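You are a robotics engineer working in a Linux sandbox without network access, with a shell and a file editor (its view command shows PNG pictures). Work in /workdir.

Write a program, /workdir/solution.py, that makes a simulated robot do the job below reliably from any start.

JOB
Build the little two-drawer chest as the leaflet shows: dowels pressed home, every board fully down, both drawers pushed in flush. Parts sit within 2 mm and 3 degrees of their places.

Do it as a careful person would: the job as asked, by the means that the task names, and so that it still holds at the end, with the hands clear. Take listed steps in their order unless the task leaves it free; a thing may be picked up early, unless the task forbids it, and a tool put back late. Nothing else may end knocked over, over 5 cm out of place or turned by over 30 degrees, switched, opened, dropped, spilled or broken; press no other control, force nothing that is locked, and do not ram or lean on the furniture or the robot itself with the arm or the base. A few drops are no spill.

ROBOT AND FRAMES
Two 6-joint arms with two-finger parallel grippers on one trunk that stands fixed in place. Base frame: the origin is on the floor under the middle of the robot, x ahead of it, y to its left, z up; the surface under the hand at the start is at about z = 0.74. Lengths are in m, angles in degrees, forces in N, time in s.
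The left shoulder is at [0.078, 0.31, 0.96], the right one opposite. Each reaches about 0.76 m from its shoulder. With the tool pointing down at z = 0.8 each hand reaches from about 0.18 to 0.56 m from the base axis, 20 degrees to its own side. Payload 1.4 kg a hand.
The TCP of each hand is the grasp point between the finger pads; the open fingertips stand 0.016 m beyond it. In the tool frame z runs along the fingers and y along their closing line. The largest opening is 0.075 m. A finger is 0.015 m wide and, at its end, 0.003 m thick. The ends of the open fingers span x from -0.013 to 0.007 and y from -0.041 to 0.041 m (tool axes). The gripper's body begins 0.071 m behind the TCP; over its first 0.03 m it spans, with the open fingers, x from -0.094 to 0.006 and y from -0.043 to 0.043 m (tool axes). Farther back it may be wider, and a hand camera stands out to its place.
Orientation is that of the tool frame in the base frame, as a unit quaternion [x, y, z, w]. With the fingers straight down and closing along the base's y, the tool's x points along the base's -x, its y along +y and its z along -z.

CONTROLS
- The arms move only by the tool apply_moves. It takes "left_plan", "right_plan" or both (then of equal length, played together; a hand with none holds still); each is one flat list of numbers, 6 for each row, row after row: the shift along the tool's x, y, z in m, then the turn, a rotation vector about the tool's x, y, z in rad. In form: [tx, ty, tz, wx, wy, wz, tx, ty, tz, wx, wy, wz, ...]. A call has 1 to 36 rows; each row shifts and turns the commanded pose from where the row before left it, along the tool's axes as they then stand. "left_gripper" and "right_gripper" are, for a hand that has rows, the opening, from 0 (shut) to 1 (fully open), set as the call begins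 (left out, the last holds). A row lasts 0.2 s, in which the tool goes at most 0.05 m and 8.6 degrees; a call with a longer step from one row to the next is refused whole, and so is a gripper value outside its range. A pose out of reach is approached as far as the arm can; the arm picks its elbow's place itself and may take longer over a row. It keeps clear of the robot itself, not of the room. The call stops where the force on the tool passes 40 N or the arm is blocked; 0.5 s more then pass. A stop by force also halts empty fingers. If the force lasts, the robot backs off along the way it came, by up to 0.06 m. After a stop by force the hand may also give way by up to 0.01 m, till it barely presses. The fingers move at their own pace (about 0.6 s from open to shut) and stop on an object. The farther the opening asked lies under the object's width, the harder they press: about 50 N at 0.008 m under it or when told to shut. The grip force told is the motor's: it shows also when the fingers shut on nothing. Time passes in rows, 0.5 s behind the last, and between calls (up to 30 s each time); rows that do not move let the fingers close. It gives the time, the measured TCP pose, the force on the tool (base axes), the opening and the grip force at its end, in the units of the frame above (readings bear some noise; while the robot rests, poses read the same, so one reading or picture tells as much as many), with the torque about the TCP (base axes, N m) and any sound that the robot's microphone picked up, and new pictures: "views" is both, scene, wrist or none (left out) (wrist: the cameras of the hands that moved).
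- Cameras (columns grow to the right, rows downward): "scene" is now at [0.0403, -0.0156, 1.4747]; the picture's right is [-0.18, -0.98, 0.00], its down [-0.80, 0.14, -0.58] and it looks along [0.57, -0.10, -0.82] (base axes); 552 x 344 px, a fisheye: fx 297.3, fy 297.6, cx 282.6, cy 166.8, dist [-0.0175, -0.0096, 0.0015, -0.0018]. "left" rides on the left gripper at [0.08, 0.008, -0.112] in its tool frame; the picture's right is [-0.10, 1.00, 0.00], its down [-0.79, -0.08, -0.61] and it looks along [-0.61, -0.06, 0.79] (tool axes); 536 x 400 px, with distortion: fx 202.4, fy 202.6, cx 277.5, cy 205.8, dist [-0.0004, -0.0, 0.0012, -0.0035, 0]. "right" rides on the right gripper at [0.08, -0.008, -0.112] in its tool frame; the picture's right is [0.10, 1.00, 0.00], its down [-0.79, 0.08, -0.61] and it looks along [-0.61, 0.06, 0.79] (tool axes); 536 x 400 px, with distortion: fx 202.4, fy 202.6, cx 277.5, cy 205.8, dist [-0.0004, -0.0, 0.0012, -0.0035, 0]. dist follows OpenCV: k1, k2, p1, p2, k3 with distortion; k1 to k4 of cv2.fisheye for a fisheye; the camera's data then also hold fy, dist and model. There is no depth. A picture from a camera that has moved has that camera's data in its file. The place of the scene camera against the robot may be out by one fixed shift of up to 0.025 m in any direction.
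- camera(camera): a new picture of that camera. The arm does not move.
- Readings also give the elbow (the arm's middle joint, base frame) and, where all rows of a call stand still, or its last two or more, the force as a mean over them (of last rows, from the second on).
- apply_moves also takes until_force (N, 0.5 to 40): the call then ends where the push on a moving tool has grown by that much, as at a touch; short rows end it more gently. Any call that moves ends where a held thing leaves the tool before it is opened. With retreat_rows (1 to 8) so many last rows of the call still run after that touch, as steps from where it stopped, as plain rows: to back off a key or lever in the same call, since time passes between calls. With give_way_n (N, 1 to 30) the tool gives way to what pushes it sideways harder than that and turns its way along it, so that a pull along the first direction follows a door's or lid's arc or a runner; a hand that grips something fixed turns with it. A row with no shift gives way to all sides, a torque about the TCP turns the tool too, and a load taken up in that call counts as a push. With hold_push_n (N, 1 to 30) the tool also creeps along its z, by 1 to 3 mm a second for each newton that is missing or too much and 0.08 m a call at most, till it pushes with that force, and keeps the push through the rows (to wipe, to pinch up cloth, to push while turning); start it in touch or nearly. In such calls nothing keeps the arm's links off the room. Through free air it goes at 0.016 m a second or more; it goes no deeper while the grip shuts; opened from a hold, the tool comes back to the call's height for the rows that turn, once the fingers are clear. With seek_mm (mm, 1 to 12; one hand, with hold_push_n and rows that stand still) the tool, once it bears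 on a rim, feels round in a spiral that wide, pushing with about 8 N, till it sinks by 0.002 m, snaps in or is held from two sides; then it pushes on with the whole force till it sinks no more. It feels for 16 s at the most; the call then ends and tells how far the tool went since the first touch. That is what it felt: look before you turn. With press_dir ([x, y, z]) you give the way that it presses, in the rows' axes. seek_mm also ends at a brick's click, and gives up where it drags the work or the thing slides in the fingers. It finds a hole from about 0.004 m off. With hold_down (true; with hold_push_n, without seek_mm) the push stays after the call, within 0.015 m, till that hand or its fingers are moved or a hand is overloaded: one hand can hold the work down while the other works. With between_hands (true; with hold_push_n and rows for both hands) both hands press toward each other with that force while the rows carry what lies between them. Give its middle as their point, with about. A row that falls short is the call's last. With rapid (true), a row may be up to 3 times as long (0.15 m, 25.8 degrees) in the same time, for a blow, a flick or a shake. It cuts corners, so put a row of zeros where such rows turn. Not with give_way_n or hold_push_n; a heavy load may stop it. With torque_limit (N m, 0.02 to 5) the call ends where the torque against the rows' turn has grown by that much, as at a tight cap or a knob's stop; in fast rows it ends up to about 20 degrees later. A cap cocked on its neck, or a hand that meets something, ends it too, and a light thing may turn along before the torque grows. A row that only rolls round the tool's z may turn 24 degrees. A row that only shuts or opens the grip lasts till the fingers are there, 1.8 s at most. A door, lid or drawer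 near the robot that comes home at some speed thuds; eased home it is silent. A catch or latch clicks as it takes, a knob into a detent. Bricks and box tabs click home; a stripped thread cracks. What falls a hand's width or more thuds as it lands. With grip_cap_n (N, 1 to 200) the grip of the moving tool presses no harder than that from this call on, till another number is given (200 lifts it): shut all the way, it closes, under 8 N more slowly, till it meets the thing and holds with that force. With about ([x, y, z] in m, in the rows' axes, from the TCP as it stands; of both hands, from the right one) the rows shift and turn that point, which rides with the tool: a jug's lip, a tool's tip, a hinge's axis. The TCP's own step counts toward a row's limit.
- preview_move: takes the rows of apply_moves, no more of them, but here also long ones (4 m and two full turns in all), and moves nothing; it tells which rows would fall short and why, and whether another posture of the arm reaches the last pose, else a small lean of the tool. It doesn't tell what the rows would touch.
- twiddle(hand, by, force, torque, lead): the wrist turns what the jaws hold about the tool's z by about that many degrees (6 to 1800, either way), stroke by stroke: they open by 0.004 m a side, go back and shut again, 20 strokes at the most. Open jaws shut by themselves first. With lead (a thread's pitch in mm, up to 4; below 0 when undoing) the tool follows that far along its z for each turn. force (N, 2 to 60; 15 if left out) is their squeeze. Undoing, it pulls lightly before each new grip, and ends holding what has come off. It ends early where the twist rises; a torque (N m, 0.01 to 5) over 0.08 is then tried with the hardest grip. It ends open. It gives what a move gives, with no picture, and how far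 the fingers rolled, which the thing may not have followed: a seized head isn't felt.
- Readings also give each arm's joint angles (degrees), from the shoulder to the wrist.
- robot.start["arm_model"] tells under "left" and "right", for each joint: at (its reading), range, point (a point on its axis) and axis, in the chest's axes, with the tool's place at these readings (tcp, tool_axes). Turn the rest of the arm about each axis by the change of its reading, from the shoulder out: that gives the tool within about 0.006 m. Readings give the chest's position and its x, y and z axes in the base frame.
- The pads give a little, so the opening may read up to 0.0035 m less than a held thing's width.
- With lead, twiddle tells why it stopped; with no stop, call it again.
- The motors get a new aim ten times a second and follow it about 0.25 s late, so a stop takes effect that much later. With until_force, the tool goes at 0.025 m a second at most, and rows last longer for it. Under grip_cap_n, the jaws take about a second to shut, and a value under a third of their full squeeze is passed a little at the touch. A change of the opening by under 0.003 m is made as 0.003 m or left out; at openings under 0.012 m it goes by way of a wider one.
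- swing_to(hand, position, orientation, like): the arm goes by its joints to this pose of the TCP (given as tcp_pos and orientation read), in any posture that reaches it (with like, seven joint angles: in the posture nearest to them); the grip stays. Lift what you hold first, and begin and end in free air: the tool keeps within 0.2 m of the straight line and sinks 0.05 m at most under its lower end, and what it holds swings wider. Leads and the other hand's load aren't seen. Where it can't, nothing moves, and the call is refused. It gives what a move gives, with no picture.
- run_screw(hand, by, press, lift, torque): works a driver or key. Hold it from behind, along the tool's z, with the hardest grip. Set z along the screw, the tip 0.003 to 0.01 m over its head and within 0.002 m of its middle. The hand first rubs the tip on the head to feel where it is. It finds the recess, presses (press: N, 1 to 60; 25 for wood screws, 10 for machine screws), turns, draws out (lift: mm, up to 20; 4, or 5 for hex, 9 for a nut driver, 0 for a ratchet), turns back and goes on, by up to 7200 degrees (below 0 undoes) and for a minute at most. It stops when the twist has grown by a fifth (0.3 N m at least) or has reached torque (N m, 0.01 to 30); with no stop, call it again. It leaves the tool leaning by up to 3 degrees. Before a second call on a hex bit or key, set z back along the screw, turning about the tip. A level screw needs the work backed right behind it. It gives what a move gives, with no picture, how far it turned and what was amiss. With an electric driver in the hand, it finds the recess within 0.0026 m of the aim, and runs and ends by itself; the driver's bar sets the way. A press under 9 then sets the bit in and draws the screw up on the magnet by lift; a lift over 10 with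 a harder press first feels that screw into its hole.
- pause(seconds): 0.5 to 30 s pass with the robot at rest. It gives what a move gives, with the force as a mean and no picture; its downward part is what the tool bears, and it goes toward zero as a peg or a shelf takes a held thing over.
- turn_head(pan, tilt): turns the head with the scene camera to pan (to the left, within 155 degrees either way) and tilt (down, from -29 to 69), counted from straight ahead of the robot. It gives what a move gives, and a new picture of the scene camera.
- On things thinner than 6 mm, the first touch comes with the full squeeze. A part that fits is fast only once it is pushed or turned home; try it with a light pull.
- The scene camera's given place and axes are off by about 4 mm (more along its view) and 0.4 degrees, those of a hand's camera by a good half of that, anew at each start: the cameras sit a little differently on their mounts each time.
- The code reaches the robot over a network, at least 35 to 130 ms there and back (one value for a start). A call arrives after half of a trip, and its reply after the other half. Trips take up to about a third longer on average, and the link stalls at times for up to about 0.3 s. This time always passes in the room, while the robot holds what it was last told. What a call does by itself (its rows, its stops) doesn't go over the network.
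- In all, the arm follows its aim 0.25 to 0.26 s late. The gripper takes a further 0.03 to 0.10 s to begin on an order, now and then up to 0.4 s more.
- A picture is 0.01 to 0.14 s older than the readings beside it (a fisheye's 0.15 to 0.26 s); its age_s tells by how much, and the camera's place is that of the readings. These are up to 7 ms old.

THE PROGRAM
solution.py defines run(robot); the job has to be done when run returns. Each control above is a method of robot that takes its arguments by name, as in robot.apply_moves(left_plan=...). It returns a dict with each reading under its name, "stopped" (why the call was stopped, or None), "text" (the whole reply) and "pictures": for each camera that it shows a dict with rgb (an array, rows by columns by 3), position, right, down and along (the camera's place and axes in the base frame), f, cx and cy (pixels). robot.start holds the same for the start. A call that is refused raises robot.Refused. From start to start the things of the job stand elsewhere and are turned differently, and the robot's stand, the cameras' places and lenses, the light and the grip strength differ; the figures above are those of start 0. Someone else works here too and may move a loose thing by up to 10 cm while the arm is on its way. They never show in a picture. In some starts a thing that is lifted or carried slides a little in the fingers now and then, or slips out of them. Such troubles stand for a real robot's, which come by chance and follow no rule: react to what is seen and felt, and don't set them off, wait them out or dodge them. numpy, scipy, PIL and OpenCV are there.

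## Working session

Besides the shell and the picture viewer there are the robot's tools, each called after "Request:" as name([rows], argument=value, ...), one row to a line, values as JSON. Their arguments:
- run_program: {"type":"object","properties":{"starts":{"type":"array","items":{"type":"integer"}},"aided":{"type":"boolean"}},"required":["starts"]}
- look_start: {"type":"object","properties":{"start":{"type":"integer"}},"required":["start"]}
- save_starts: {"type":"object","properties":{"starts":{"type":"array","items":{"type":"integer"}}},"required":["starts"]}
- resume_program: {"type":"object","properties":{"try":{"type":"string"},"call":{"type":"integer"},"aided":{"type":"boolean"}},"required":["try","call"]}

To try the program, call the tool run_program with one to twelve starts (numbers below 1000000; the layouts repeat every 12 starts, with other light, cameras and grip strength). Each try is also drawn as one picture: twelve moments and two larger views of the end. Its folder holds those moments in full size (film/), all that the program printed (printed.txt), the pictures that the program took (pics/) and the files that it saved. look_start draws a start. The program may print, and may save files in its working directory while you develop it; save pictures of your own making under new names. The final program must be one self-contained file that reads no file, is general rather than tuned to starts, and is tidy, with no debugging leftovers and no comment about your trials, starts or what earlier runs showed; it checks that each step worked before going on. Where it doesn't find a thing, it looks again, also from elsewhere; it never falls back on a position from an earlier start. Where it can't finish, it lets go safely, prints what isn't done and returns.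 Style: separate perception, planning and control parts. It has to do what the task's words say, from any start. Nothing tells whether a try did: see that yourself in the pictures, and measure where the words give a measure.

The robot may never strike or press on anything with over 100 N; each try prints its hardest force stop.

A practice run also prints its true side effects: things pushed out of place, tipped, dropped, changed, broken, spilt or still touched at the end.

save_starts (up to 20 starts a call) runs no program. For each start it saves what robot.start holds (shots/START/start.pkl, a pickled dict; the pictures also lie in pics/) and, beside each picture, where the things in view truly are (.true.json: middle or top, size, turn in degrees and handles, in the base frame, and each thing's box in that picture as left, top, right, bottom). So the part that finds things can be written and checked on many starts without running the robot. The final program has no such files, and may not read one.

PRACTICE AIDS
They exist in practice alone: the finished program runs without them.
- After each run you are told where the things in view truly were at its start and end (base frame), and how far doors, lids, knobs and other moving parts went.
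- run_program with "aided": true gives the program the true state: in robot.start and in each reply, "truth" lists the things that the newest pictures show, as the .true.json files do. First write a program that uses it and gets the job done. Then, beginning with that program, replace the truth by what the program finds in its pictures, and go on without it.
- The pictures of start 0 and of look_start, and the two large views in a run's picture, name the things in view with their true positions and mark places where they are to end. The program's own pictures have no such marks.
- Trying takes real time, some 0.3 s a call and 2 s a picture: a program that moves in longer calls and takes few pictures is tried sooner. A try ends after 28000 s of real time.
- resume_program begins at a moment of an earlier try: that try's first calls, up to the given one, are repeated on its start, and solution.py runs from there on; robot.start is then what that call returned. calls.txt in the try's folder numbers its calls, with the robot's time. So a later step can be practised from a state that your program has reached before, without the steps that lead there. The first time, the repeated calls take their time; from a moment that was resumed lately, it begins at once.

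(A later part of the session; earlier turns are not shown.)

```bash
cd /workdir; cat src/h_planner.py
```

```text
# ======================================================================================
# Planning: room to move, routes, grasps, meetings of the hands, and views
# ======================================================================================

class Space:
    """Tells how far a hand, with what it carries, stays from some obstacles."""

    PATCHES = [surface(lo, hi, min(0.005 + 0.2 * (TIP - hi[2]), 0.017)) for lo, hi, _ in make_hand('', 0, None).boxes]
    HAND = np.vstack(PATCHES)
    # How each of these points moves as the hand opens.
    OPENS = np.vstack([np.tile([0, np.sign(patch[:, 1].mean().round(6)) / 2, 0], (len(patch), 1)) for patch in PATCHES])

    def __init__(self, obstacles, load=None):
        self.solids = Solids(obstacles)
        self.points, self.opens = self.HAND, self.OPENS
        self.margin = 0.03 * (TIP - self.HAND[:, 2])
        if load:
            carried = apply(load.grip, load.shell())
            self.points, self.opens = np.vstack([self.points, carried]), np.vstack([self.opens, 0 * carried])
            self.margin = np.r_[self.margin, np.zeros(len(carried))]

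    def cloud(self, tools, opening):
        return apply(tools, self.points + np.asarray(opening)[..., None, None] * self.opens)

    def clearance(self, tools, opening, far=0.035):
        return (self.solids.distance(self.cloud(tools, opening), far) - self.margin).min(axis=-1)

    def leeway(self, tools, opening):
        """How far off sideways a hand may be when it comes down to these poses."""
        clouds = [self.cloud(raised(tools, up), opening) - self.margin[:, None] * UP for up in (0, 0.025)]
        return np.min([(self.solids.distance(cloud, 0.01, 8) - self.margin / 2).min(axis=-1) for cloud in clouds], axis=0)


def safety(leeway):
    """A score for the room to be off: 0 if ample, less if tight, falling fast once there is none."""
    return np.interp(leeway / MM, [-100, -2, 0, 1, 2, 3, 4], [-300, -16, -8, -4.5, -2, -0.6, 0])


def comfort(q):
    """A score for joint angles: 0 well inside their limits, less near them or at full stretch, minus infinity beyond."""
    room, stretch = joint_room(q), np.maximum(55 - q[..., 2] / DEG, 0)
    return np.where(room > 0, 3 * np.sqrt(np.clip(room / (12 * DEG), 0, 1)) - 3 - 0.03 * stretch, -np.inf)


class Choice:
    """A chosen way to hold something, or a stroke with its end; the tool's pose is in the frame of the grips it came from."""

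    def __init__(self, score=-np.inf, hand=None, tool=None, opening=0.0, width=0.0, end=None):
        self.score, self.hand, self.tool, self.opening, self.width, self.end = score, hand, tool, opening, width, end

    def __bool__(self):
        return bool(self.score > -14)


def best_of(choices):
    return max(choices, key=lambda choice: choice.score, default=Choice())


def other(hand):
    return HANDS[1 - HANDS.index(hand)]


def drawer_places(spacing, turns):
    """Poses at which a drawer rests safely on the board."""
    return [pose((x, y, 0), rot_z(turn)) @ pose((-0.055, 0, 0)) for turn in turns
            for x in np.arange(-0.15, 0.151, spacing) for y in np.arange(-0.324, 0.325, spacing)]


class Planner:
    def __init__(self, world, cal, arms, lenses):
        self.world, self.cal, self.arms, self.lenses = world, cal, arms, lenses
        self.random = np.random.default_rng(0)

    def tool(self, hand):
        return self.cal.tool(hand, self.arms[hand].q, self.arms[hand].sense)

    def hand(self, hand):
        return make_hand(hand, self.arms[hand].width, self.tool(hand))

    def trunk(self):
        return make_trunk(inverse(self.cal.board()))

    def things(self, ignore=()):
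        """The room, the robot's trunk, and all that stands on the table."""
        return [part for part in [self.world.room, self.trunk(), *self.world.parts()] if not part.hand and part not in ignore]

    def space(self, hand):
        """The room that a hand has now, with its load, among the things and the other hand."""
        beside = [part for part in (self.hand(other(hand)), self.world.load(other(hand))) if part]
        return Space(self.things() + beside, self.world.load(hand))

    def near(self, hand, tool):
        """Whether the other arm is near a pose of this hand, or near its way there."""
        way = np.linspace(self.tool(hand)[:3, 3], tool[:3, 3], 6)
        return (np.linalg.norm((way - self.tool(other(hand))[:3, 3])[:, :2], axis=1).min() < 0.3
                or self.apart(hand, np.linspace(self.arms[hand].q, self.cal.joints(hand, tool), 4)) < 0.06)

    def apart(self, hand, joints, beside=None):
        """The least room between the arms while one goes through some joint angles, and the other stays or does so too."""
        others = [skeleton(q, other(hand)) for q in ([self.arms[other(hand)].q] if beside is None else beside)]
        return min(elbow_room(one, another) for one in (skeleton(q, hand) for q in joints) for another in others)

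    def between(self, giver, giving, takings):
        """The room between the arms with one hand at a pose and the other at each of some."""
        return self.apart(giver, [self.cal.joints(giver, giving)], self.cal.joints(other(giver), np.array(takings)))

    def hides(self, hand, tools, part, ignore=()):
        """Whether other things hide a part from a hand's camera, a little above some poses."""
        eyes, point = (raised(tools, 0.03) @ inverse(self.cal.fingers[hand]))[..., :3, 3], part.pose[:3, 3] + 0.003 * UP
        return Solids(self.things([part, *ignore])).cast(point, eyes - point)[0] < 1

    def withdrawal(self, hand):
        """A pose a few centimetres off to which a hand gets clear of everything by the freest way."""
        tool = self.tool(hand)
        ways = unit([UP + back * -tool[:3, 2] + aside * tool[:3, 0] + 1e-3 for back in (0, 1, 4) for aside in (0, -1, 1, -3, 3)])
        tools = np.array([[shifted(tool, length * way) for way in ways] for length in (0.006, 0.018, 0.035)])
        clear = self.space(hand).clearance(tools, self.arms[hand].width, 0.02).sum(axis=0)
        return tools[-1, np.argmax(clear + 0.01 * ways[:, 2] + np.minimum(joint_room(self.cal.joints(hand, tools[-1])), 0))]

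    def ease(self, hand, tools, rise=0.03):
        """The comfort of the joints at some tool poses and above them."""
        return np.minimum(comfort(self.cal.joints(hand, tools)), comfort(self.cal.joints(hand, raised(tools, rise))) + 1)

    def above(self, hand, tool, height):
        """The pose straight over another, as near to a height as the joints allow."""
        tools = np.array([raised(tool, up) for up in np.linspace(height, 0.03, 10)])
        room = joint_room(self.cal.joints(hand, tools))
        return tools[np.argmax(room >= min(DEG, room.max()))]

    def lifted(self, hand, q, height):
        """Joint angles that put the tool higher, drawn in and tilted as far as that takes."""
        tool = self.cal.tool(hand, q)
        outward = self.cal.board()[:3, :3].T @ [np.cos(q[0]), np.sin(q[0]), 0]
        options = [pose(tool[:3, 3] + height * ([0, 0, 1] - inward * outward),
                        rot_about(tilt * DEG * np.cross(outward, [0, 0, 1])) @ tool[:3, :3])
                   for tilt in (0, 8, 16, 26, 38) for inward in (0, 0.4, 1)]
        joints = self.cal.joints(hand, np.array(options))
        return joints[np.argmax(joint_room(joints) > min(0, joint_room(q)))]

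    def route(self, hand, goal, opening):
        """Joint angles along a free way to the goal, and the clearance at each; only if it must does it begin sideways."""
        start = self.arms[hand].q
        ups = [[[self.lifted(hand, q, h) for h in (0.025, 0.05, 0.09, 0.13)[:n]] for n in range(5)] for q in (start, goal)]
        ways = [[start, *a, *b[::-1], goal] for a in ups[0] for b in ups[1]]
        for _ in range(30):
            a, b = (up[self.random.integers(1, 5)] for up in ups)
            via = (a[-1] + b[-1]) / 2 + self.random.normal([0, -10, -5, 0, 0, 0], [12, 12, 15, 20, 15, 20]) * DEG
            ways.append([start, *a, np.clip(via, JOINT_LOW, JOINT_HIGH), *b[::-1], goal])
        asides = np.clip(self.random.normal(start, 9 * DEG, (100, 6)), JOINT_LOW, JOINT_HIGH)
        sideways = [[start, aside, *b[::-1], goal] for aside, b in zip(asides, itertools.cycle(ups[1]))]
        best = self.freest(hand, ways, opening) or self.freest(hand, sideways, opening)
        if best is None:
            raise Trouble(f'the {hand} hand finds no free way')
        return best

    def freest(self, hand, ways, opening):
        """Of some ways between the same joint angles, the one that is best by length and clearance; None if none is free."""
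        start, goal, space = ways[0][0], ways[0][-1], self.space(hand)
        ends = space.clearance(self.cal.tool(hand, np.array([start, goal])), opening).min() - 0.001
        apart = min(self.apart(hand, [start, goal]) - 0.002, 0)
        levers = np.array([0.4, 0.4, 0.35, 0.25, 0.18, 0.12])
        lengths = [np.linalg.norm(np.diff(way, axis=0) * levers, axis=1) for way in ways]
        best, lowest = None, np.inf
        for i in np.argsort([length.sum() for length in lengths]):
            if lengths[i].sum() < lowest and np.all(np.isfinite(ways[i])):
                path = np.vstack([start] + [np.linspace(a, b, int(length / 0.015) + 2)[1:]
                                            for a, b, length in zip(ways[i], ways[i][1:], lengths[i])])
                clear = space.clearance(self.cal.tool(hand, path), opening)
                cost = lengths[i].sum() * (1 + 25 * np.mean(np.square(np.maximum(1 - clear / 0.025, 0))))
                cost += 1000 * max(min(ends, 0.004) - clear.min(), 0) + 60 * max(min(ends, 0.015) - clear.min(), 0)
                if clear.min() > min(ends, 0.001) and cost < lowest and self.apart(hand, path[::2]) > apart:
                    best, lowest = (path, clear), cost
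        return best

    def choose(self, hand, grips, places, ignore=()):
        """The best of the grips for a part that is to be taken or left at each of some places."""
        tools = np.array(places)[:, None] @ grips.tools
        scores = grips.merits + self.ease(hand, tools).sum(axis=0)
        space, best = Space(self.things(ignore)), Choice()
        order = np.argsort(-scores)
        for batch in np.array_split(order, len(order) // 12 + 1):
            if len(batch) and scores[batch[0]] > max(best.score, -14):
                rated = scores[batch] + safety(space.leeway(tools[:, batch], grips.opening).min(axis=0))
                best = best_of([best, Choice(rated.max(), hand, grips.tools[batch[rated.argmax()]], grips.opening, grips.width)])
        return best

    def leeway(self, choice, ignore=()):
        return Space(self.things(ignore)).leeway(choice.tool, choice.opening)

    def either(self, grips, places, ignore=()):
        return best_of([self.choose(hand, grips, places, ignore) for hand in HANDS])

    def vacant(self, part, places):
        """Those of some places where a part would stand free."""
        around, shell = Solids(self.things([part])), part.shell()
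        return (place for place in places if around.distance(apply(raised(place, 0.003), shell), 0.01, 4).min() > 0.008)

    def asides(self, part, point):
        """Places, the nearest first, where a drawer or the loose top is out of a point's way, and grips to take it there."""
        if part is self.world.top:
            grips = TOP_GRIPS
            places = [pose((x, y, 0.025)) for x in (-0.13, -0.115, -0.1, -0.085) for y in np.arange(-0.05, 0.051, 0.01)]
        else:
            grips, places = DRAWER_GRIPS, drawer_places(0.012, heading(part.pose) + np.array([0, -20, 20, -45, 45]) * DEG)
        steps = np.array([step_between(part.pose, place) for place in places]) * [1, 1, 0, 0, 0, 0.06]
        gaps = Solids([part]).distance(apply(part.pose @ inverse(np.array(places)), point), 0.07)
        tried, lengths = [part.pose], np.linalg.norm(steps, axis=1)
        for place in self.vacant(part, [places[i] for i in np.argsort(lengths - 3 * gaps) if lengths[i] < 0.2]):
            if len(tried) <= 12 and min(np.linalg.norm((place - known)[:2, 3]) for known in tried) > 0.019:
                tried.append(place)
                choice = self.either(grips, [part.pose, place], [part])
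                if choice.score > -5:
                    yield place, choice

    def landing_level(self, part):
        """The level on which a part comes to rest if it falls from where it is."""
        around, upright = Solids(self.things([part])), pose([*part.pose[:2, 3], 0], rot_z(heading(part.pose)))
        levels = np.arange(part.pose[2, 3], TABLE * MM, -MM)
        gaps = around.distance(apply(upright, part.shell()) + levels[:, None, None] * UP, 0.01).min(axis=1)
        return levels[np.argmax(gaps < 0)] if np.any(gaps < 0) else TABLE * MM

    def handle(self, hand, moved):
        """The best hold on the work board for a hand that is to go along with it."""
        trunk, choices = Space([self.trunk()]), []
        for grips in map(copy.copy, HANDLES[hand]):
            ends = moved @ grips.tools
            grips.merits = grips.merits / 3 + self.ease(hand, ends) + safety(trunk.clearance(ends, grips.opening))
            choices.append(self.choose(hand, grips, [np.eye(4)]))
        return best_of(choices)

    def relay(self, giver, part, grips, goals):
        """Two grips, back to back, for a long wall: one to take it up, one for the other hand to take it through its goals."""
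        along, pairs = grips.tools[:, 0, 3], [(Choice(), Choice())]
        outward = grips.tools[:, 0, 0] * along > 0
        for least in (0.04, 0.06, 0.08, 0.095):
            first = self.choose(giver, grips.only(outward & (along < -least)), [part.pose], [part])
            if first:
                apart = Space([make_hand(giver, grips.opening, first.tool)]).clearance(grips.tools, grips.opening) > 0.015
                wrists = np.linalg.norm(apply(raised(grips.tools, 0.05), HAND_LINE) - apply(first.tool, -TOOL), axis=-1)
                apart &= wrists.min(axis=1) > ARM_GAP + 0.007
                pairs.append((first, self.choose(other(giver), grips.only(outward & (along > 0) & apart), goals, [part])))
        return max(pairs, key=lambda pair: pair[0].score / 3 + pair[1].score)

    def second_grip(self, part):
        """The other hand's best grip on the upper edge of a held upright, from which the two hands can meet."""
        grips, giver = PASSING_GRIPS, Space([make_hand(part.hand, 0.03, inverse(part.grip))])
        gaps = np.min([giver.clearance(raised(grips.tools, up), 0.035, 0.02) for up in (0, 0.025, 0.05)], axis=0)
        for i in np.argsort(-grips.merits - 500 * gaps)[:24:3]:
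            choice = Choice(0, other(part.hand), grips.tools[i], grips.opening, grips.width)
            with contextlib.suppress(Trouble):
                return choice, self.rendezvous(part, choice, 80 * DEG)
        raise Trouble(f'the hands find no way to pass the {part.name}')

    def rendezvous(self, part, choice, lean=0.0):
< truncated lines 257-304 >
...], openings[hopeful, None]).min(axis=1), tolerances[hopeful])
                kept += zip(scores[hopeful] + safety(leeways), settings[hopeful], tools[hopeful], openings[hopeful])
            kept = sorted(kept, key=lambda entry: -entry[0])[:round(4 + 80 * effort * width)]
            if not kept:
                return Choice()
            parents = np.array([entry[1] for entry in kept])[self.random.integers(len(kept), size=100 * effort)]
            reach = width * np.minimum(np.subtract(high, low), 2)
            settings = np.clip(parents + self.random.normal(size=parents.shape) * reach, low, high)
        score, _, tools, opening = kept[0]
        return Choice(score, None, tools[0], opening, end=tools[-1])

    def dowel_search(self, hand, dowel, make, low, high, ignore=()):
        """The best of a family of grips or strokes that come down on a dowel."""
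        def rough(tools):
            return self.ease(hand, tools).min(axis=1) - 2 * self.hides(hand, tools[:, 0], dowel, ignore)

        choice = self.search(make, low, high, rough, Space(self.things([dowel, *ignore])).leeway)
        choice.hand = hand
        return choice

    def salvage(self, part):
        """The best grip that gets round a fallen upright, and nothing else, by moving along the fingers; in its frame."""
        space, others, choices = Space(self.things()), Solids(self.things([part])), []

        def make(family, settings):
            tool, merit = family(part, settings[1:])
            return [part.pose @ tool @ pose((0, 0, -gap)) for gap in (0, 0.007, 0.016, 0.03, 0.06)], settings[0], 0.004, merit

        def room(tools, openings):
            clear = space.clearance(tools, openings, 0.016) - [0, 0, 0, 0, 0.004]
            enclosed = apply(tools[:, 0], BETWEEN_PADS * np.where([0, 1, 0], openings[..., None], 1))
            clear = np.minimum(clear, 3 * others.distance(enclosed, 0.016).min(axis=1, keepdims=True))
            return np.where(clear > 0.0003, clear + 0.0007, clear - 0.0015)

        for hand, (family, low, high) in itertools.product(HANDS, FALLEN_GRIPS):
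            choice = self.search(functools.partial(make, family), low, high,
                                 lambda tools: self.ease(hand, tools[:, [0, -1]]).sum(axis=1), room, 3)
            if choice:
                choices.append(Choice(choice.score, hand, inverse(part.pose) @ choice.tool, choice.opening))
        return best_of(choices)

    def shove(self, part):
        """The stroke along a fallen upright's length that soonest brings one of its pins into the open, clear of the trunk."""
        around, trunk, own, choices = Solids(self.things([part])), Solids([self.trunk()]), Space([part]), []
        lengths, (lo, hi, _) = np.arange(0.025, 0.2, 0.01), part.boxes[0]
        for side, end in ((1, lo[0]), (-1, hi[0])):
            way = unit(side * part.pose[:3, 0] * [1, 1, 0])
            places = np.array([shifted(part.pose, length * way) for length in lengths])
            pins = apply(raised(places, 0.022), [(x * MM, 0, 0.085) for x in PEGS])
            rooms = np.max(6 * around.distance(pins, 0.028) / 0.028 * (trunk.distance(pins, 0.1) > 0.06), axis=1)
            free = around.distance(apply(raised(places, 0.004), part.shell())).min(axis=1) > -0.004
            free &= np.all(np.abs(apply(places, part.middle())[:, :2]) < [0.14, 0.31], axis=1)
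            gains = np.where(np.minimum.accumulate(free), rooms - lengths / 0.05, -4)
            stroke = np.array([-0.008, min(lengths[gains.argmax()], 0.05)])[:, None] * way
            grips = touches(apply(part.pose, [end, 0, hi[2] / 2]) - 0.003 * UP, way)
            grips = grips.only(own.leeway(shifted(grips.tools, stroke[0]), 0.0) > 0.003)
            push = self.either(grips, [pose(shift) for shift in stroke], [part])
            if push.hand:
                start, end = (shifted(push.tool, shift) for shift in stroke)
                choices.append(Choice(push.score + gains.max(), push.hand, start, end=end))
        return best_of(choices)

    def squeeze(self, hand, dowel, ignore=()):
        """The best way for a hand to take a lying dowel at all."""
        low, high = [-3.5, -28 * DEG, -10 * DEG, -0.008, -0.003, 0.004], [3.5, 50 * DEG, 10 * DEG, 0.008, 0.003, 0.011]
        return self.dowel_search(hand, dowel, lambda settings: squeeze_grip(dowel, settings), low, high, ignore)

    def nudge(self, hand, dowel):
        """The best stroke to rake a lying dowel nearer, if it is far off, or else to push it clear of other things."""
        middle, beside = dowel.pose[:3, 3], Solids(self.things([dowel])[1:])
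        outward = {arm: (middle - apply(inverse(self.cal.board()), SHOULDER[arm]))[:2] for arm in HANDS}

        def rake(settings):
            swing, tilt, side = settings
            tools = rake_stroke(dowel, np.arctan2(*outward[hand][::-1]) + swing, tilt, np.copysign(1, side))
            return tools, 0.0, 0.004, -abs(swing) / (15 * DEG) - abs(tilt / DEG - 54) / 6

        def push(settings):
            azimuth, tilt, side, aside = settings
            tools = nudge_stroke(dowel, azimuth, tilt, np.sign(side) * 75 * DEG + side * 25 * DEG, aside)
            # Room that is gained only after more such strokes counts for less.
            strokes = np.arange(0, 7.1, 0.5)
            rooms = beside.distance(middle + 0.004 * UP + np.outer(NUDGE * strokes, unit((tools[1] - tools[0])[:3, 3])), 0.03, 20)
            gains = (rooms - rooms[0]) / NUDGE
            open_ = np.minimum.accumulate(gains) > -0.08
            weights = np.interp(strokes, [0, 1, 1.5, 7], [0, 1, 0.5, 0.25])
            gain = np.max(gains * weights, where=open_, initial=0) if open_[2] else -1
            merit = np.interp(gain, [-1, 0.1, 0.3, 1], [-30, -12, -6, 0]) - 8 * abs(tools[0, 2, 0]) - abs(aside) / 0.003
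            return tools, 0.0, 0.004, merit

        if min(map(np.linalg.norm, outward.values())) > 0.64:
            return self.dowel_search(hand, dowel, rake, [-25 * DEG, 40 * DEG, -1], [25 * DEG, 59 * DEG, 1])
        return self.dowel_search(hand, dowel, push, [-3.5, 0, -1, -0.0025], [3.5, 54 * DEG, 1, 0.0025])

    def laying(self, dowel, picker):
        """The tool pose for laying a held dowel down, and its place then: on the loose top, or else anywhere in the open."""
        on_top = apply(self.world.top.pose, [(x, y, 0.015) for x in (-0.03, -0.01, 0.01) for y in np.arange(-0.09, 0.1, 0.03)])
        points, open_ = resting_places(self.things(), (-0.12, 0.15, -0.32, 0.33), 0.03)
        anywhere = points[open_ & (Solids(self.things()).distance(points + 0.02 * UP) > 0.024)] - 0.0045 * UP
        for spots in (on_top[on_top[:, 0] > RAILS[0] * MM], anywhere):
            tool, place = self.laying_at(dowel, picker, spots)
            if tool is not None:
                return tool, place
        raise Trouble('there is no room to lay the dowel down')

    def laying_at(self, dowel, picker, spots):
        """The best way to lay a held dowel at one of some spots so that a hand can take it by one end."""
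        ends = np.vstack([apply(dowel.grip, dowel.rounds[0][0]), TIP_CORNERS])
        turns = [tool_axes(azimuth * DEG, tilt * DEG) for azimuth in range(0, 360, 15) for tilt in range(-24, 57, 8)]
        tools = np.reshape([pose(spot - np.r_[R[:2] @ dowel.grip[:3, 3], (ends @ R[2]).min()], R)
                            for R in turns for spot in spots], (-1, 4, 4))
        held = tools @ dowel.grip
        scores = self.ease(dowel.hand, tools) - 8 * np.abs(held[:, 2, 2]) + tools[:, 2, 2] ** 2 - 1
        for loose in self.world.loose_dowels():
            scores -= 6 * (np.linalg.norm((held - loose.pose)[:, :3, 3], axis=1) < 0.04)
        space, best = Space(self.things()), (-14, None, None)
        for i in np.argsort(-scores)[:400]:
            if scores[i] > best[0]:
                R = rot_z(np.arctan2(held[i, 1, 2], held[i, 0, 2])) @ rot_y(np.pi / 2)
                place = pose([*held[i, :2, 3], spots[i % len(spots), 2] + 0.004], R)
                picks = free_end_grips(place)
                # The dowel may come to rest a little off its place.
                leeways = space.leeway(picks.tools, picks.opening) - 0.005
                score = scores[i] + np.max(picks.merits + self.ease(picker, picks.tools) + safety(leeways))
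                score += safety(space.leeway(raised(tools[i], 0.005), self.arms[dowel.hand].width + 0.01) - 0.003)
                best = max(best, (score, tools[i], place), key=lambda option: option[0])
        return best[1:]

    def meeting(self, dowel, leans, overlap):
        """Poses of giver and taker for passing a held dowel, and the taker's lean; the overlap shrinks if it must."""
        giver, taker = dowel.hand, other(dowel.hand)
        hands, space = Space([make_hand(giver, 0.016, np.eye(4))]), Space(self.things())
        for overlap in np.arange(overlap, 0.008, -0.001):
            offsets = np.vstack([spun(dowel.grip @ FLIP) @ inverse(axial_grip(lean, overlap)) for lean in leans])
            gaps = (hands.solids.distance(hands.cloud(offsets, 0.018)) - 5 * hands.margin).min(axis=1)
            if np.sum(gaps > 0.0015) >= 4:
                break
        side = 1 if giver == 'left' else -1
        low, high = np.array([[0.32, -0.15, 0.86, -110, -10, -110], [0.5, 0.15, 1.06, 10, 100, 110]])
        draws = self.random.uniform(low, high, (3000, 6))
        for width in (0.08, 0.03, 0):
            tools = inverse(self.cal.board()) @ np.array([
                pose(d[:3], tool_axes(side * d[3] * DEG, d[4] * DEG, d[5] * DEG)) for d in draws])[:, None]
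            takers = tools @ offsets
            scores = np.where(gaps > 0, 400 * np.minimum(gaps, 0.003), -np.inf) - 8 * tools[..., 2, 3]
            scores += comfort(self.cal.joints(taker, shifted(takers, 0.05 * (tools @ dowel.grip)[..., :3, 2])))
            for hand, T in ((giver, tools), (taker, takers)):
                q, camera = self.cal.joints(hand, T), T @ inverse(self.cal.fingers[hand])
                scores += comfort(q) - np.nan_to_num(np.abs(q[..., 4]) + 0.3 * np.abs(q[..., 5]))
                scores += np.minimum(-camera[..., 2, 2], 0.4)
                scores += 60 * np.minimum(np.minimum(camera[..., 2, 3], apply(T, -TOOL)[..., 2] - 0.03) - 0.13, 0)
            parents = draws[np.argsort(-scores.max(axis=1))[:30]]
            draws = np.clip(np.repeat(parents, 25, axis=0) + self.random.normal(size=(750, 6)) * width * (high - low), low, high)
        for flat in np.argsort(-scores, axis=None)[:2000:5]:
            i, j = np.unravel_index(flat, scores.shape)
            if (np.isfinite(scores[i, j]) and self.between(giver, tools[i, 0], [takers[i, j]]) > 0.005
                    and space.clearance(np.array([tools[i, 0], takers[i, j]]), 0.02, 0.06).min() > 0.025):
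                return tools[i, 0], takers[i, j], leans[j * len(leans) // len(offsets)]
        return None

    def viewpoints(self, hand, points, weights, obstacles):
        """Free tool poses whose camera frames some weighted points, and the points' worth from there; the best come first."""
        count, base = 700, self.cal.board()
        aims = points[self.random.choice(len(points), count, p=weights / weights.sum())]
        draws = self.random.uniform([-70, -10, -100, 0.12], [70, 55, 100, 0.27], (count, 4))
        seat = inverse(self.cal.fingers[hand])
        tools = []
        for aim, (swing, tilt, roll, distance) in zip(aims, draws):
            outward = aim - apply(inverse(base), SHOULDER[hand])
            R = tool_axes(np.arctan2(outward[1], outward[0]) + swing * DEG, tilt * DEG, roll * DEG)
            ray = unit([*self.random.uniform([-0.8, -0.6], [0.8, 0.6]), 1])
            tools.append(pose(aim - R @ apply(seat, distance * ray), R))
        tools = np.array(tools)
        joints = self.cal.joints(hand, tools)
        tools, joints = (values[joint_room(joints) > 3 * DEG] for values in (tools, joints))
        local = apply(inverse(tools @ seat), points)
        framed = np.all(np.abs(local[..., :2]) < [1.15, 0.85] * local[..., 2:], axis=-1)
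        worth = framed * weights * np.minimum(1, 0.18 / np.maximum(np.linalg.norm(local, axis=-1), 0.01)) ** 2
        worth *= np.exp(-0.15 * np.linalg.norm(joints - self.arms[hand].q, axis=1))[:, None]
        space = Space(obstacles, self.world.load(hand))
        for i in np.argsort(-worth.sum(axis=1)):
            if space.clearance(tools[i], self.arms[hand].width) > 0.02:
                yield tools[i], worth[i]

    def view(self, hand, points, weights, floor, taken=()):
        """The tool pose over a floor whose camera shows most of some weighted points, and how much that is.

        It differs from those of the pictures that have been taken.
        """
        best = None, 0
        options = (option for option in self.viewpoints(hand, points, weights, self.things()) if option[0][2, 3] > floor)
        for tool, worth in itertools.islice(options, 40):
            if worth.sum() <= best[1]:
                break
            eye = (tool @ inverse(self.cal.fingers[hand]))[:3, 3]
            solids = Solids(self.things()[1:] + [make_hand(hand, self.arms[hand].width, tool)])
            gain = worth[solids.cast(eye, points - eye)[0] > 0.98].sum()
            gain *= min([1] + [np.linalg.norm(picture.pose[:3, 3] - eye) / 0.16 for picture in taken])
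            if gain > best[1]:
                best = tool, gain
        return best

    def vantage(self, hand, part, way=()):
        """The tool pose whose camera best tells how a part stands to the chest, and the doubt that is left.

        It keeps clear of the hand that holds the part, on their way through some places.
        """
        tools = [place @ inverse(part.grip) for place in (part.pose, *way)] if part.hand else []
        tools += [raised(tool, 0.045) for tool in tools[-1:]]
        busy = [make_hand(part.hand, 0.03, tool) for tool in tools]
        joints = [q for q in (self.cal.joints(part.hand, tool) for tool in tools) if np.all(np.isfinite(q))]
        own, chest = (apply(thing.pose, thing.shell(0.04)) for thing in (part, self.world.chest))
        points = np.vstack([own, chest[np.argsort(Solids([part]).distance(chest, 0.2))[:len(own)]]])
        lens, best = copy.copy(self.lenses[hand]), (None, np.inf)
        obstacles = self.things() + busy + [part.at(place) for place in (part.pose, *way)]
        options = self.viewpoints(hand, points, np.ones(len(points)), obstacles)
        options = (tool for tool, _ in options if not joints or self.apart(hand, [self.cal.joints(hand, tool)], joints) > 0.03)
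        for tool in itertools.islice(options, 50):
            lens.pose = tool @ inverse(self.cal.fingers[hand])
            blockers = self.things([part, self.world.chest]) + busy[:1] + [make_hand(hand, self.arms[hand].width, tool)]
            best = min(best, (tool, foresee(lens, part, self.world.chest, blockers)), key=lambda option: option[1])
        return best
```

```bash
cd /workdir; cat src/j_survey.py src/l_dowels.py | cut -c1-140
```

```text
# ======================================================================================
# The job: finding the board and the loose parts
# ======================================================================================

BOARD_LEVEL = 0.749
DRAWER_AREA = (-0.185, 0.3, -0.37, 0.37)
DOWEL_AREA = (-0.2, 0.42, -0.42, 0.42)
OUT_OF_SIGHT = pose((0, 0, -1))
FALLING_ROOM = surface(np.array([-0.08, -0.06, 0.02]), np.array([0.08, 0.06, 0.06]), 0.03)
# Tool places (x, y toward the hand's side, z) and attitudes (swing, tilt, roll) for the first pictures.
FIRST_VIEWS = [(-0.03, 0.1, 0.2, 0, 15, 0), (0, 0.06, 0.17, 0, 25, 50), (-0.02, 0.12, 0.16, 0, 20, -50),
               (-0.05, 0.08, 0.15, 30, 25, 0), (-0.03, 0.12, 0.16, -25, 25, 0)]


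class Survey:
    """Finds out where the board, the hands and the loose parts are."""

    def __init__(self, rig):
        self.rig, self.world, self.cal, self.plan = rig, rig.world, rig.cal, rig.plan

    def begin(self):
        self.rig.follow({hand: np.linspace(self.rig.arms[hand].q, parked(hand), 8)[1:] for hand in HANDS}, 0.04)
        self.overview()
        for hand in HANDS:
            self.calibrate(hand)

    def scene(self):
        """A scene picture that is fitted to the board, and the board's pose as this camera has it."""
        for pan, tilt in ((6, 55), (0, 50), (18, 58), (-10, 60)):
            picture = Picture(self.rig.call('turn_head', pan=pan, tilt=tilt)['pictures']['scene'])
            rough = find_board(picture, BOARD_LEVEL)
            if rough is not None:
                picture.pose, picture.cov = inverse(rough) @ picture.given, spread(15, 15, 15, 0.8, 0.8, 0.8)
                known = [part for part in self.world.parts() if not part.lost and not part.hand]
                picture.blockers = [self.world.room]
                refine([picture], known, [], picture.blockers)
                if picture.sound:
                    board = picture.given @ inverse(picture.pose)
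                    return picture, pose([*board[:2, 3], BOARD_LEVEL], rot_z(heading(board)))
        raise Trouble('the work board is not in sight')

    def overview(self):
        """Places the board and the drawers by the scene camera."""
        picture, board = self.scene()
        self.cal.set_board(board, 15 * MM, 1.2 * DEG)
        self.add_drawers(picture)

    def relocate(self):
        """Finds the parts that are no longer where they were: from near by, or else over the whole board."""
        self.rig.park(*HANDS)
        for part in self.world.lost():
            if part in self.world.uprights:
                self.find_upright(part)
            elif part not in self.world.drawers:
                self.look_for(part)
        self.rig.park(*HANDS)
        picture = self.scene()[0]
        self.world.drawers = [drawer for drawer in self.world.drawers if drawer not in self.world.lost()]
        self.add_drawers(picture)
        for part in self.world.lost():
            if part in self.world.uprights or not self.recognise(picture, part, 0.5):
                raise Trouble(f'the {part.name} is nowhere to be seen')

    def find_upright(self, part):
        """Finds a lost upright, standing or fallen, from the scene camera and from three sides."""
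        last, part.pose = part.pose, OUT_OF_SIGHT
        points = apply(pose(last[:3, 3] * [1, 1, 0], rot_z(heading(last))), FALLING_ROOM)
        try:
            self.rig.park(*HANDS)
            pictures = [self.scene()[0]]
            pictures[0].solids = Solids(self.world.parts())
            for _ in range(5):
                picture = self.look_at(points, np.ones(len(points)), 0.14, pictures) if len(pictures) < 4 else None
                pictures += [picture] if picture and picture.sound else []
        finally:
            part.pose = last
        place, share = pin_down(pictures, part, [self.world.room, *self.world.besides(part)])
        if share > 0.6:
            part.pose, part.lost, part.fallen, part.base = place, False, place[2, 2] < np.cos(7 * DEG), None
            part.doubt(spread(1, 1, 1, 1, 1, 1), place @ pose(part.middle()))

    def look_for(self, part):
        """Looks from well above at the place that a lost part was taken from, and at the one where it was last."""
        for place in (part.taken_from, part.pose):
            part.pose, points = place, apply(place, part.shell(0.03))
            part.doubt(4 * RESTING)
            picture = self.look_at(points, np.ones(len(points)), floor=0.14)
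            if not part.lost or picture and picture.sound and self.recognise(picture, part, 0.65):
                return

    def recognise(self, picture, part, share):
        """Tries a lost part in a picture at all places to which it may have gone or leant, and tells if it was found."""
        places = [shifted(part.pose, (x, y, 0)) for x, y in itertools.product(np.arange(-0.1, 0.11, 0.025), repeat=2)]
        places += [part.pose @ pose((x, 0, 0), rot_x(lean * DEG)) for x in (0, -0.015, 0.015) for lean in (-10, 10, -22, 22)]
        place = track_down(picture, part, self.world.besides(part), places, spread(10, 10, 3, 2, 2, 8), share)
        if place is not None:
            part.pose, part.lost = place, False
            part.doubt(spread(3, 3, 3, 1, 1, 2))
        return place is not None

    def shift_board(self, board, shift, turn):
        self.world.room.pose = inverse(board) @ self.cal.board() @ self.world.room.pose
        self.cal.set_board(board, shift, turn)
        self.rig.carry()

    def add_drawers(self, picture):
        masks = []
        for _ in range(4):
            picture.solids, picture.free = Solids(self.world.parts() + masks), None
            place = spot_drawer(picture, DRAWER_AREA) if len(self.world.drawers) < 2 else None
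            if place is None:
                break
            drawer = make_drawer(place)
            drawer.doubt(spread(5, 5, 2, 1.5, 1.5, 4))
            (self.world.drawers if confirm(picture, drawer, self.world.parts()) else masks).append(drawer)
            drawer.rest(0)
            drawer.stir(2)

    def calibrate(self, hand):
        side = 1 if hand == 'left' else -1
        sound, offsets = 0, []
        for x, y, z, swing, tilt, roll in FIRST_VIEWS:
            place = np.array([x, side * y, z])
            outward = unit((place - apply(inverse(self.cal.board()), SHOULDER[hand])) * [1, 1, 0])
            R = tool_axes(np.arctan2(outward[1], outward[0]) - side * swing * DEG, tilt * DEG, roll * DEG)
            tools = np.array([pose(place - back * outward, R) for back in np.arange(0, 0.25, 0.01)])
            reachable = joint_room(self.cal.joints(hand, tools)) > 3 * DEG
            if reachable.any():
                self.rig.travel(hand, tools[reachable.argmax()], FULL_OPENING)
                picture = self.rig.look(hand)[0][0]
                sound += picture.sound
                offsets.append(spot_fingers(picture, self.rig.arms[hand].width, self.cal.fingers[hand]))
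        self.rig.park(hand)
        offsets = [offset for offset in offsets if offset is not None]
        if sound < 3 or not offsets:
            raise Trouble(f'the {hand} camera does not make out the board and the fingers')
        self.cal.fingers[hand] = self.cal.fingers[hand] @ step_pose(np.median(offsets, axis=0))

    def look_at(self, points, weights, floor=0.0, taken=()):
        """Takes the picture that shows most of some weighted points, with the fingers over a floor; None if no hand can."""
        views = {hand: self.plan.view(hand, points, weights, floor, taken) for hand in HANDS}
        hand = max(HANDS, key=lambda hand: views[hand][1])
        if views[hand][0] is None:
            return None
        self.rig.go(hand, views[hand][0])
        return self.rig.look(hand)[0][0]

    def watch(self, part, way):
        """Posts the free hand where its camera shows the chest and a held part on its way there."""
        hand = other(part.hand)
        tool = self.plan.vantage(hand, part, way)[0]
        if tool is not None:
            self.rig.travel(hand, tool)
            self.rig.onlooker = hand
        self.rig.look(part.hand)

    def inspect(self, part):
        """Measures how a part stands on the chest, and tells if it was seen."""
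        views = {hand: self.plan.vantage(hand, part) for hand in HANDS}
        hand = min(HANDS, key=lambda hand: views[hand][1])
        if views[hand][0] is None:
            raise Trouble(f'no hand can look at the {part.name}')
        self.rig.go(hand, views[hand][0])
        part.stir(0.5)
        return part in self.rig.look(hand)[1]

    def under_top(self):
        """What a dowel can lie on if it has rolled under the loose top, and the area there."""
        top = self.world.top
        return self.plan.things([top]), np.repeat(top.pose[:2, 3], 2) + [-0.085, 0.085, -0.155, 0.155]

    def update_dowels(self, picture, area=DOWEL_AREA):
        """Strikes out the loose dowels that a picture does not show where it should, and enters the new ones."""
        if not picture.sound:
            return
        counts = picture.counts
        for dowel in self.world.loose_dowels():
            looked, found = counts.get(dowel, (0, 0))
            buried = Solids(self.world.besides(dowel)).distance(dowel.pose[None, :3, 3]).min() < 0.001
            if buried or looked >= 10 and found < 0.45 * looked:
                self.world.dowels.remove(dowel)
        picture.solids, picture.free = Solids(self.world.parts() + picture.blockers[1:]), None
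        for place in spot_dowels(picture, self.plan.things(), area) + spot_dowels(picture, *self.under_top()):
            dowel = make_dowel(place)
            dowel.doubt(spread(1, 1, 3, 3, 3, 1) if stands(dowel) else spread(2, 2, 0.4, 2, 2, 8))
            if confirm(picture, dowel, self.world.parts()) and stands_out(picture, dowel):
                axis, eye = apply(dowel.pose, [[0, 0, z] for z in (-0.008, 0, 0.008)]), picture.pose[:3, 3]
                twice = self.world.dowels and np.isfinite(Solids(self.world.dowels).cast(eye, axis - eye)[0]).any()
                # Next to a drawer, wood counts as a dowel only if the drawer itself has been made out.
                walled = any(Solids([drawer]).distance(axis).min() < (0.002 if looked < 1.7 * found else 0.02)
                             for drawer, (looked, found) in counts.items() if drawer in self.world.drawers)
                before = axis + np.linspace(0, 0.03, 7)[:, None, None] * unit(eye - axis)
                fitted = Solids([self.world.chest.pegs()]).distance(before).min() < 0.005
                if not (twice or walled or fitted) and Solids(self.world.parts()).distance(axis).max() > 0.002:
                    self.world.dowels.append(dowel)

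    def look_round(self, hand, place):
        """Looks for dowels round a place, from where a hand is, and tells if any has come or gone."""
        known = list(self.world.dowels)
        self.update_dowels(self.rig.look(hand)[0][0], np.repeat(place[:2, 3], 2) + [-0.07, 0.07, -0.07, 0.07])
        return self.world.dowels != known

    def still_there(self, dowel):
        """Takes another look at a loose dowel, and strikes it out unless it shows."""
        points = apply(dowel.pose, dowel.shell()) + 0.002 * UP
        picture = self.look_at(points, np.ones(len(points)))
        if picture is not None and not stands_out(picture, dowel):
            self.world.dowels.remove(dowel)
        return dowel in self.world.dowels

    def find_dowels(self, wanted, near=None, views=12):
        """Looks round, first near the holder or a given point, until so many loose dowels are known."""
        layers = resting_places(self.plan.things(), DOWEL_AREA, 0.008), resting_places(*self.under_top(), 0.02)
        points = np.vstack([points[open_] for points, open_ in layers])
        middle = np.c_[np.clip(points[:, 0], -0.12, 0.3), np.full(len(points), HOLDER_Y * MM)] if near is None else near[:2]
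        weights = np.exp(-np.linalg.norm(points[:, :2] - middle, axis=1) / 0.05) * np.where(points[:, 2] > 0.03, 0.1, 1)
        for _ in range(views):
            if len(self.world.loose_dowels()) >= wanted:
                break
            some = self.plan.random.choice(len(points), 700, p=weights / weights.sum())
            picture = self.look_at(points[some], np.ones(len(some)))
            weights[some] *= 0.1 if picture is None else 0.7
            if picture is not None:
                weights *= 1.02 - np.minimum(1, 1.5 * sight(picture, points)[1])
                self.update_dowels(picture)


# ======================================================================================
# The job: the dowels
# ======================================================================================

DEEP, SHALLOW = 0.0155, 0.0105
DOWEL_SINKS = 0.011
DOWEL_IN_HAND = spread(1.5, 0.3, 1.5, 1.5, 5, 1.5)


class Dowelling:
    """Picks up the dowels, stands them up by passing them from hand to hand, and presses them into the plinth."""

    def __init__(self, bench):
        self.bench, self.survey, self.rig, self.world, self.plan = bench, bench.survey, bench.rig, bench.world, bench.plan
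        self.empty = list(HOLES)
        self.misses, self.tries = [], 0

    def mouth(self, hole):
        return apply(self.world.chest.pose, np.array([*hole, PLINTH_TOP]) * MM)

    def ease_at(self, hand, hole):
        """How easily a hand presses a dowel into a hole, and how far it leans for that."""
        options = [(standing_grips(self.mouth(hole) + [0, 0, 0.022], DEEP, [lean]), lean) for lean in (12, 18, 24)]
        return max((self.plan.ease(hand, grips.tools).max() - (lean - 12) / 5, lean * DEG) for grips, lean in options)

    def holes_of(self, hand):
        """The empty holes that a hand serves about as well as the other one; those it serves far better come first."""
        lead = {hole: max(self.ease_at(hand, hole)[0], -20) - max(self.ease_at(other(hand), hole)[0], -20) for hole in self.empty}
        return sorted((hole for hole in self.empty if lead[hole] > -1), key=lambda hole: -lead[hole])

    def advance(self):
        """Does the next thing toward one more dowel in the plinth."""
        dowel = next((dowel for dowel in self.world.dowels if dowel.hand), None)
        if dowel is None:
            return self.take_next()
        self.tries += 1
        if self.tries > 2:
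            return self.lay_out(dowel)
        holes, overlap = self.holes_of(dowel.hand), self.overlap(dowel)
        upright = dowel.grip[2, 2] > 0.8 and 0.0115 < overlap < 0.019
        for hole in holes if upright else ():
            choice = self.way_to_insert(dowel, hole)
            if choice.score > -7:
                return self.insert(dowel, hole, choice)
        if abs(dowel.grip[1, 2]) > 0.5 or dowel.grip[2, 2] < -0.7 or overlap > 0.016 or not self.hand_over(dowel):
            self.lay_out(dowel)
        return None

    @staticmethod
    def overlap(dowel):
        """How much of a held dowel's length is not clear of the fingers, counted from its held end."""
        along = np.arange(-0.015, 0.0151, 0.0005)
        points = apply(dowel.grip, along[:, None] * UP) * [1, 0, 1]
        between = Solids([make_hand('', 0, np.eye(4))]).distance(points) < 0.0002
        return along[between].max(initial=-0.015) + 0.015

    def way_to_take(self, hand, dowel, squeeze, ignore=()):
        if stands(dowel):
            grips = standing_grips(dowel.pose[:3, 3], *((DEEP, (12, 20, 28)) if self.holes_of(hand) else (SHALLOW, (36, 28))))
        elif squeeze:
            return self.plan.squeeze(hand, dowel, ignore)
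        else:
            grips = free_end_grips(dowel.pose)
        grips.merits -= 2 * self.plan.hides(hand, grips.tools, dowel, ignore)
        return self.plan.choose(hand, grips, [np.eye(4)], [dowel, *ignore])

    def choose_dowel(self, ignore=()):
        """The worth of the loose dowel that is best taken next, the dowel, the way to take it, and if that is a mere squeeze."""
        serves = {hand: bool(self.holes_of(hand)) for hand in HANDS}
        best = (-np.inf, None, Choice(), False)
        for squeeze in (False, True):
            for dowel, hand in itertools.product(self.world.loose_dowels(), HANDS):
                if squeeze and (best[0] > -3.5 or stands(dowel)):
                    continue
                choice = self.way_to_take(hand, dowel, squeeze, ignore)
                direct = serves[hand] if stands(dowel) else serves[other(hand)]
                detour = 2.5 if squeeze else 0 if direct else 1.5
                worth = choice.score - detour + 2 * stands(dowel) - 2 * self.missed(dowel)
                best = max(best, (worth, dowel, choice, squeeze), key=lambda option: option[0])
        return best

    def missed(self, dowel):
        return sum(np.linalg.norm(dowel.pose[:3, 3] - miss) < 0.007 for miss in self.misses)

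    def take_next(self):
        """Takes the handiest loose dowel; if none is handy, looks for more or nudges one."""
        if not self.world.loose_dowels():
            self.survey.find_dowels(len(self.empty))
        worth, dowel, choice, squeeze = self.choose_dowel()
        if worth < -6 and len(self.world.loose_dowels()) < len(self.empty):
            self.survey.find_dowels(len(self.empty), views=5)
            worth, dowel, choice, squeeze = self.choose_dowel()
        if worth < -6 and self.clear_way(worth):
            return None
        if worth < -6:
            pushes = [(self.plan.nudge(hand, loose), loose)
                      for loose in self.world.loose_dowels() for hand in HANDS if not stands(loose)]
            push, loose = max(pushes, key=lambda pair: pair[0].score - 2 * self.missed(pair[1]), default=(Choice(), None))
            if push and push.score - 2 * self.missed(loose) > worth - 1:
                return self.nudge(loose, push)
        if not choice:
            self.world.dowels = []
            raise Trouble('no loose dowel can be taken')
        return self.pick(dowel, choice, squeeze)

    def clear_way(self, worth):
        """Moves a drawer or the top aside if that makes a dowel much easier to take, and tells if there was such a move."""
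        for part in [*self.world.drawers, self.world.top]:
            if any(Solids([part]).distance(dowel.pose[None, :3, 3], 0.1)[0] < 0.07 for dowel in self.world.loose_dowels()):
                better, dowel, free, squeeze = self.choose_dowel([part])
                spare = better - max(worth + 2, -7)
                for place, choice in self.plan.asides(part, dowel.pose[:3, 3]) if spare > 0 else ():
                    here, part.pose = part.pose, place
                    loss, part.pose = free.score - self.way_to_take(free.hand, dowel, squeeze).score, here
                    if loss < min(spare, 1) + 0.5:
                        if self.survey.still_there(dowel):
                            self.bench.take(part, choice, place)
                            self.bench.deliver(part)
                        return True
        return False

    def approach(self, dowel, choice, replan):
        """Brings a hand over a dowel and looks; tells the choice as it stands then, or None if the dowel is gone."""
        planned, leeway = dowel.pose, self.plan.leeway(choice, [dowel])
        self.misses.append(planned[:3, 3])
        if self.plan.hides(choice.hand, choice.tool, dowel) and not self.survey.still_there(dowel):
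            return None
        self.rig.go(choice.hand, raised(choice.tool, 0.04), choice.opening)
        dowel.stir(0 if stands(dowel) else 0.6)
        changed = self.survey.look_round(choice.hand, planned) or self.plan.leeway(choice, [dowel]) < min(leeway - 0.0015, 0.003)
        if dowel not in self.world.dowels or self.world.lost():
            return None
        if changed or np.linalg.norm(step_between(planned, dowel.pose)[:5] * [1, 1, 1, 0.015, 0.015]) > 0.002:
            least, choice = min(choice.score - 2, -3.5), replan()
            if choice.score < least:
                return None
            self.rig.go(choice.hand, raised(choice.tool, 0.04), choice.opening)
        return choice

    def nudge(self, dowel, push):
        push = self.approach(dowel, push, lambda: self.plan.nudge(push.hand, dowel))
        if push:
            self.bench.line_up(push.hand, lambda: push.tool, 0.012, within=0.0012)
            self.rig.glide(push.hand, raised(push.tool, -0.0015), 0.004)
            self.rig.glide(push.hand, raised(push.end, -0.0015), 0.003)
            self.world.dowels.remove(dowel)
            self.rig.rise(push.hand, 0.035)
            self.survey.find_dowels(len(self.world.loose_dowels()) + 1, (dowel.pose + push.end - push.tool)[:3, 3], 4)

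    def pick(self, dowel, choice, squeeze):
        hand = choice.hand
        choice = self.approach(dowel, choice, lambda: self.way_to_take(hand, dowel, squeeze))
        if not choice:
            return
        planned = dowel.pose

        def aim():
            return shifted(choice.tool, (dowel.pose - planned)[:3, 3] * [1, 1, stands(dowel)])

        self.bench.line_up(hand, aim, 0.019 if stands(dowel) else 0.011)
        self.rig.glide(hand, raised(aim(), 0 if stands(dowel) else -0.0015), 0.005)
        self.world.dowels.remove(dowel)
        self.clamp(hand, dowel)
        self.world.dowels.append(dowel)
        hole = next((hole for hole in self.empty if np.linalg.norm(self.mouth(hole)[:2] - planned[:2, 3]) < 0.004), None)
        if hole and stands(dowel):
            self.drive(dowel, hole)
        else:
            self.rig.rise(hand, 0.04)
            self.check_hold(dowel)

    def clamp(self, hand, dowel):
        width, tool = self.bench.grip(hand, 0.008, 0.03), self.rig.tool(hand)
        if width < 0.0053:
            raise Trouble(f'the {hand} fingers hold something thinner than a dowel')
        grip = inverse(tool) @ dowel.pose
        if abs(grip[1, 2]) > 0.5:
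            grip[:3, 2] = np.cross([0, 1, 0], tool[2, :3])
        dowel.hand, dowel.grip, self.tries = hand, clamped(grip, width > 0.02), 0
        dowel.pose = tool @ dowel.grip

    def check_hold(self, dowel):
        return self.bench.check_hold(dowel, DOWEL_IN_HAND)

    def lay_out(self, dowel):
        """Lays a held dowel down where there is room to take it by one end."""
        hand = dowel.hand
        for _ in range(3):
            tool, place = self.plan.laying(dowel, hand if self.holes_of(other(hand)) else other(hand))
            self.rig.go(hand, raised(tool, 0.03))
            if not self.survey.look_round(hand, place):
                break
        self.rig.settle(hand, raised(tool, 0.008), within=0.002)
        self.rig.glide(hand, raised(tool, -0.001), 0.004)
        self.rig.release(hand, self.rig.arms[hand].width + 0.01)
        dowel.pose = pose([*dowel.pose[:2, 3], place[2, 3]], place[:3, :3])
        dowel.doubt(spread(3, 3, 0.4, 1, 1, 8))
        self.rig.rise(hand, 0.035)
        self.rig.look(hand)

    def hand_over(self, dowel):
        giver, taker = dowel.hand, other(dowel.hand)
        holes = self.holes_of(taker)
        leans, overlap = ([self.ease_at(taker, holes[0])[1]], DEEP) if holes else ([50 * DEG, 75 * DEG], SHALLOW)
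        meeting = self.plan.meeting(dowel, leans, overlap)
        if meeting is None:
            return False
        giving, taking, lean = meeting
        self.rig.go(giver, giving)
        self.check_hold(dowel)
        self.rig.travel(taker, shifted(taking, 0.05 * dowel.pose[:3, 2]), 0.02)
        wanted = axial_grip(lean, min(overlap, 0.028 - self.overlap(dowel)))

        def aim():
            options = spun(dowel.pose @ FLIP, 360) @ inverse(wanted)
            return options[np.argmax(np.sum(options[:, :3, :3] * taking[:3, :3], axis=(1, 2)))]

        for gap in (0.032, overlap + 0.004, overlap + 0.004):
            self.rig.look(*HANDS)
            self.rig.settle(taker, shifted(aim(), gap * dowel.pose[:3, 2]), way=dowel.pose[:3, 2])
        self.rig.glide(taker, aim(), 0.005)
        self.rig.settle(taker, aim(), within=0.0012, tries=2, way=np.zeros(3))
        self.rig.look(*HANDS)
        self.clamp(taker, dowel)
        dowel.doubt(DOWEL_IN_HAND / 2, self.rig.tool(taker))
        self.rig.set_fingers(giver, 0.02)
        self.rig.glide(giver, shifted(self.rig.tool(giver), 0.04 * unit(0.5 * dowel.pose[:3, 2] - self.rig.tool(giver)[:3, 2])))
        self.rig.look(*HANDS)
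        self.rig.park(giver)
        return True

    def way_to_insert(self, dowel, hole):
        grips = Grips(0.01, [(tool, 0) for tool in spun(pose(self.mouth(hole) + DOWEL_END) @ FLIP, 48) @ inverse(dowel.grip)])
        grips.merits = -np.abs(self.plan.cal.joints(dowel.hand, grips.tools)[:, 4]) * 6
        return self.plan.choose(dowel.hand, grips, [np.eye(4)])

    def insert(self, dowel, hole, choice):
        """Lowers a held dowel into a hole, anew if it lands on the rim, and drives it home."""
        hand = dowel.hand

        def aim():
            return plumb(choice.tool, dowel.grip, self.mouth(hole))

        self.rig.go(hand, raised(choice.tool, 0.025))
        self.survey.watch(dowel, [choice.tool @ dowel.grip])
        for _ in range(3):
            self.check_hold(dowel)
            foot = apply(dowel.grip, DOWEL_END)
            self.bench.line_up(hand, aim, 0.004, foot, tries=6)
            self.rig.glide(hand, raised(aim(), -0.0075), 0.002, point=foot)
            self.rig.look(hand)
            off = apply(dowel.pose, DOWEL_END) - self.mouth(hole)
            if off[2] < -0.0018 and np.linalg.norm(off[:2]) < 0.003:
                return self.drive(dowel, hole)
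            self.rig.relax(hand)
            self.rig.rise(hand, 0.008)
            self.world.chest.stir(1)
        raise Trouble('the dowel has not found its hole')

    def bear_down(self, dowel, start, force):
        """Adds some force to the push on a held dowel, along the line straight down from a pose of the hand."""
        sunk = (start - self.rig.tool(dowel.hand))[2, 3]
        self.rig.glide(dowel.hand, raised(start, -sunk - 0.002), 0.001, force=-force * UP, point=apply(dowel.grip, DOWEL_END))

    def drive(self, dowel, hole):
        """Presses a dowel that is in its hole until it snaps, and then home; lets go, and measures how far it stands out."""
        hand, chest = dowel.hand, self.world.chest
        home = pose(np.array([*hole, PLINTH_TOP]) * MM + DOWEL_END - DOWEL_SINKS * UP)
        start, snaps = self.rig.tool(hand), self.rig.snaps
        with contextlib.suppress(Trouble):
            for force in (6, 3, 3, 3, 3, 3):
                if self.rig.snaps == snaps and self.rig.arms[hand].force[2] < 23:
                    self.bear_down(dowel, start, force)
            self.bear_down(dowel, start, 4)
        # Fingers that reach far down the dowel land on the plinth before it is home.
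        snapped = self.rig.snaps > snaps and self.overlap(dowel) < 0.0175
        chest.stir(1)
        self.rig.relax(hand)
        self.rig.release(hand, 0.02)
        dowel.pose = chest.pose @ raised(home, 0 if snapped else 0.002)
        dowel.doubt(spread(1, 1, 0.5 if snapped else 3, 0.5, 0.5, 0.5))
        self.rig.rise(hand, 0.035)
        seen = dowel in self.rig.look(hand)[1]
        if not seen and not snapped:
            self.world.dowels.remove(dowel)
            self.survey.find_dowels(len(self.world.loose_dowels()) + 1, self.mouth(hole), 3)
        elif dowel.pose[2, 3] < home[2, 3] + (0.002 if snapped else 0.001):
            self.empty.remove(hole)
            self.world.dowels.remove(dowel)
            chest.join(dowel, home)
```

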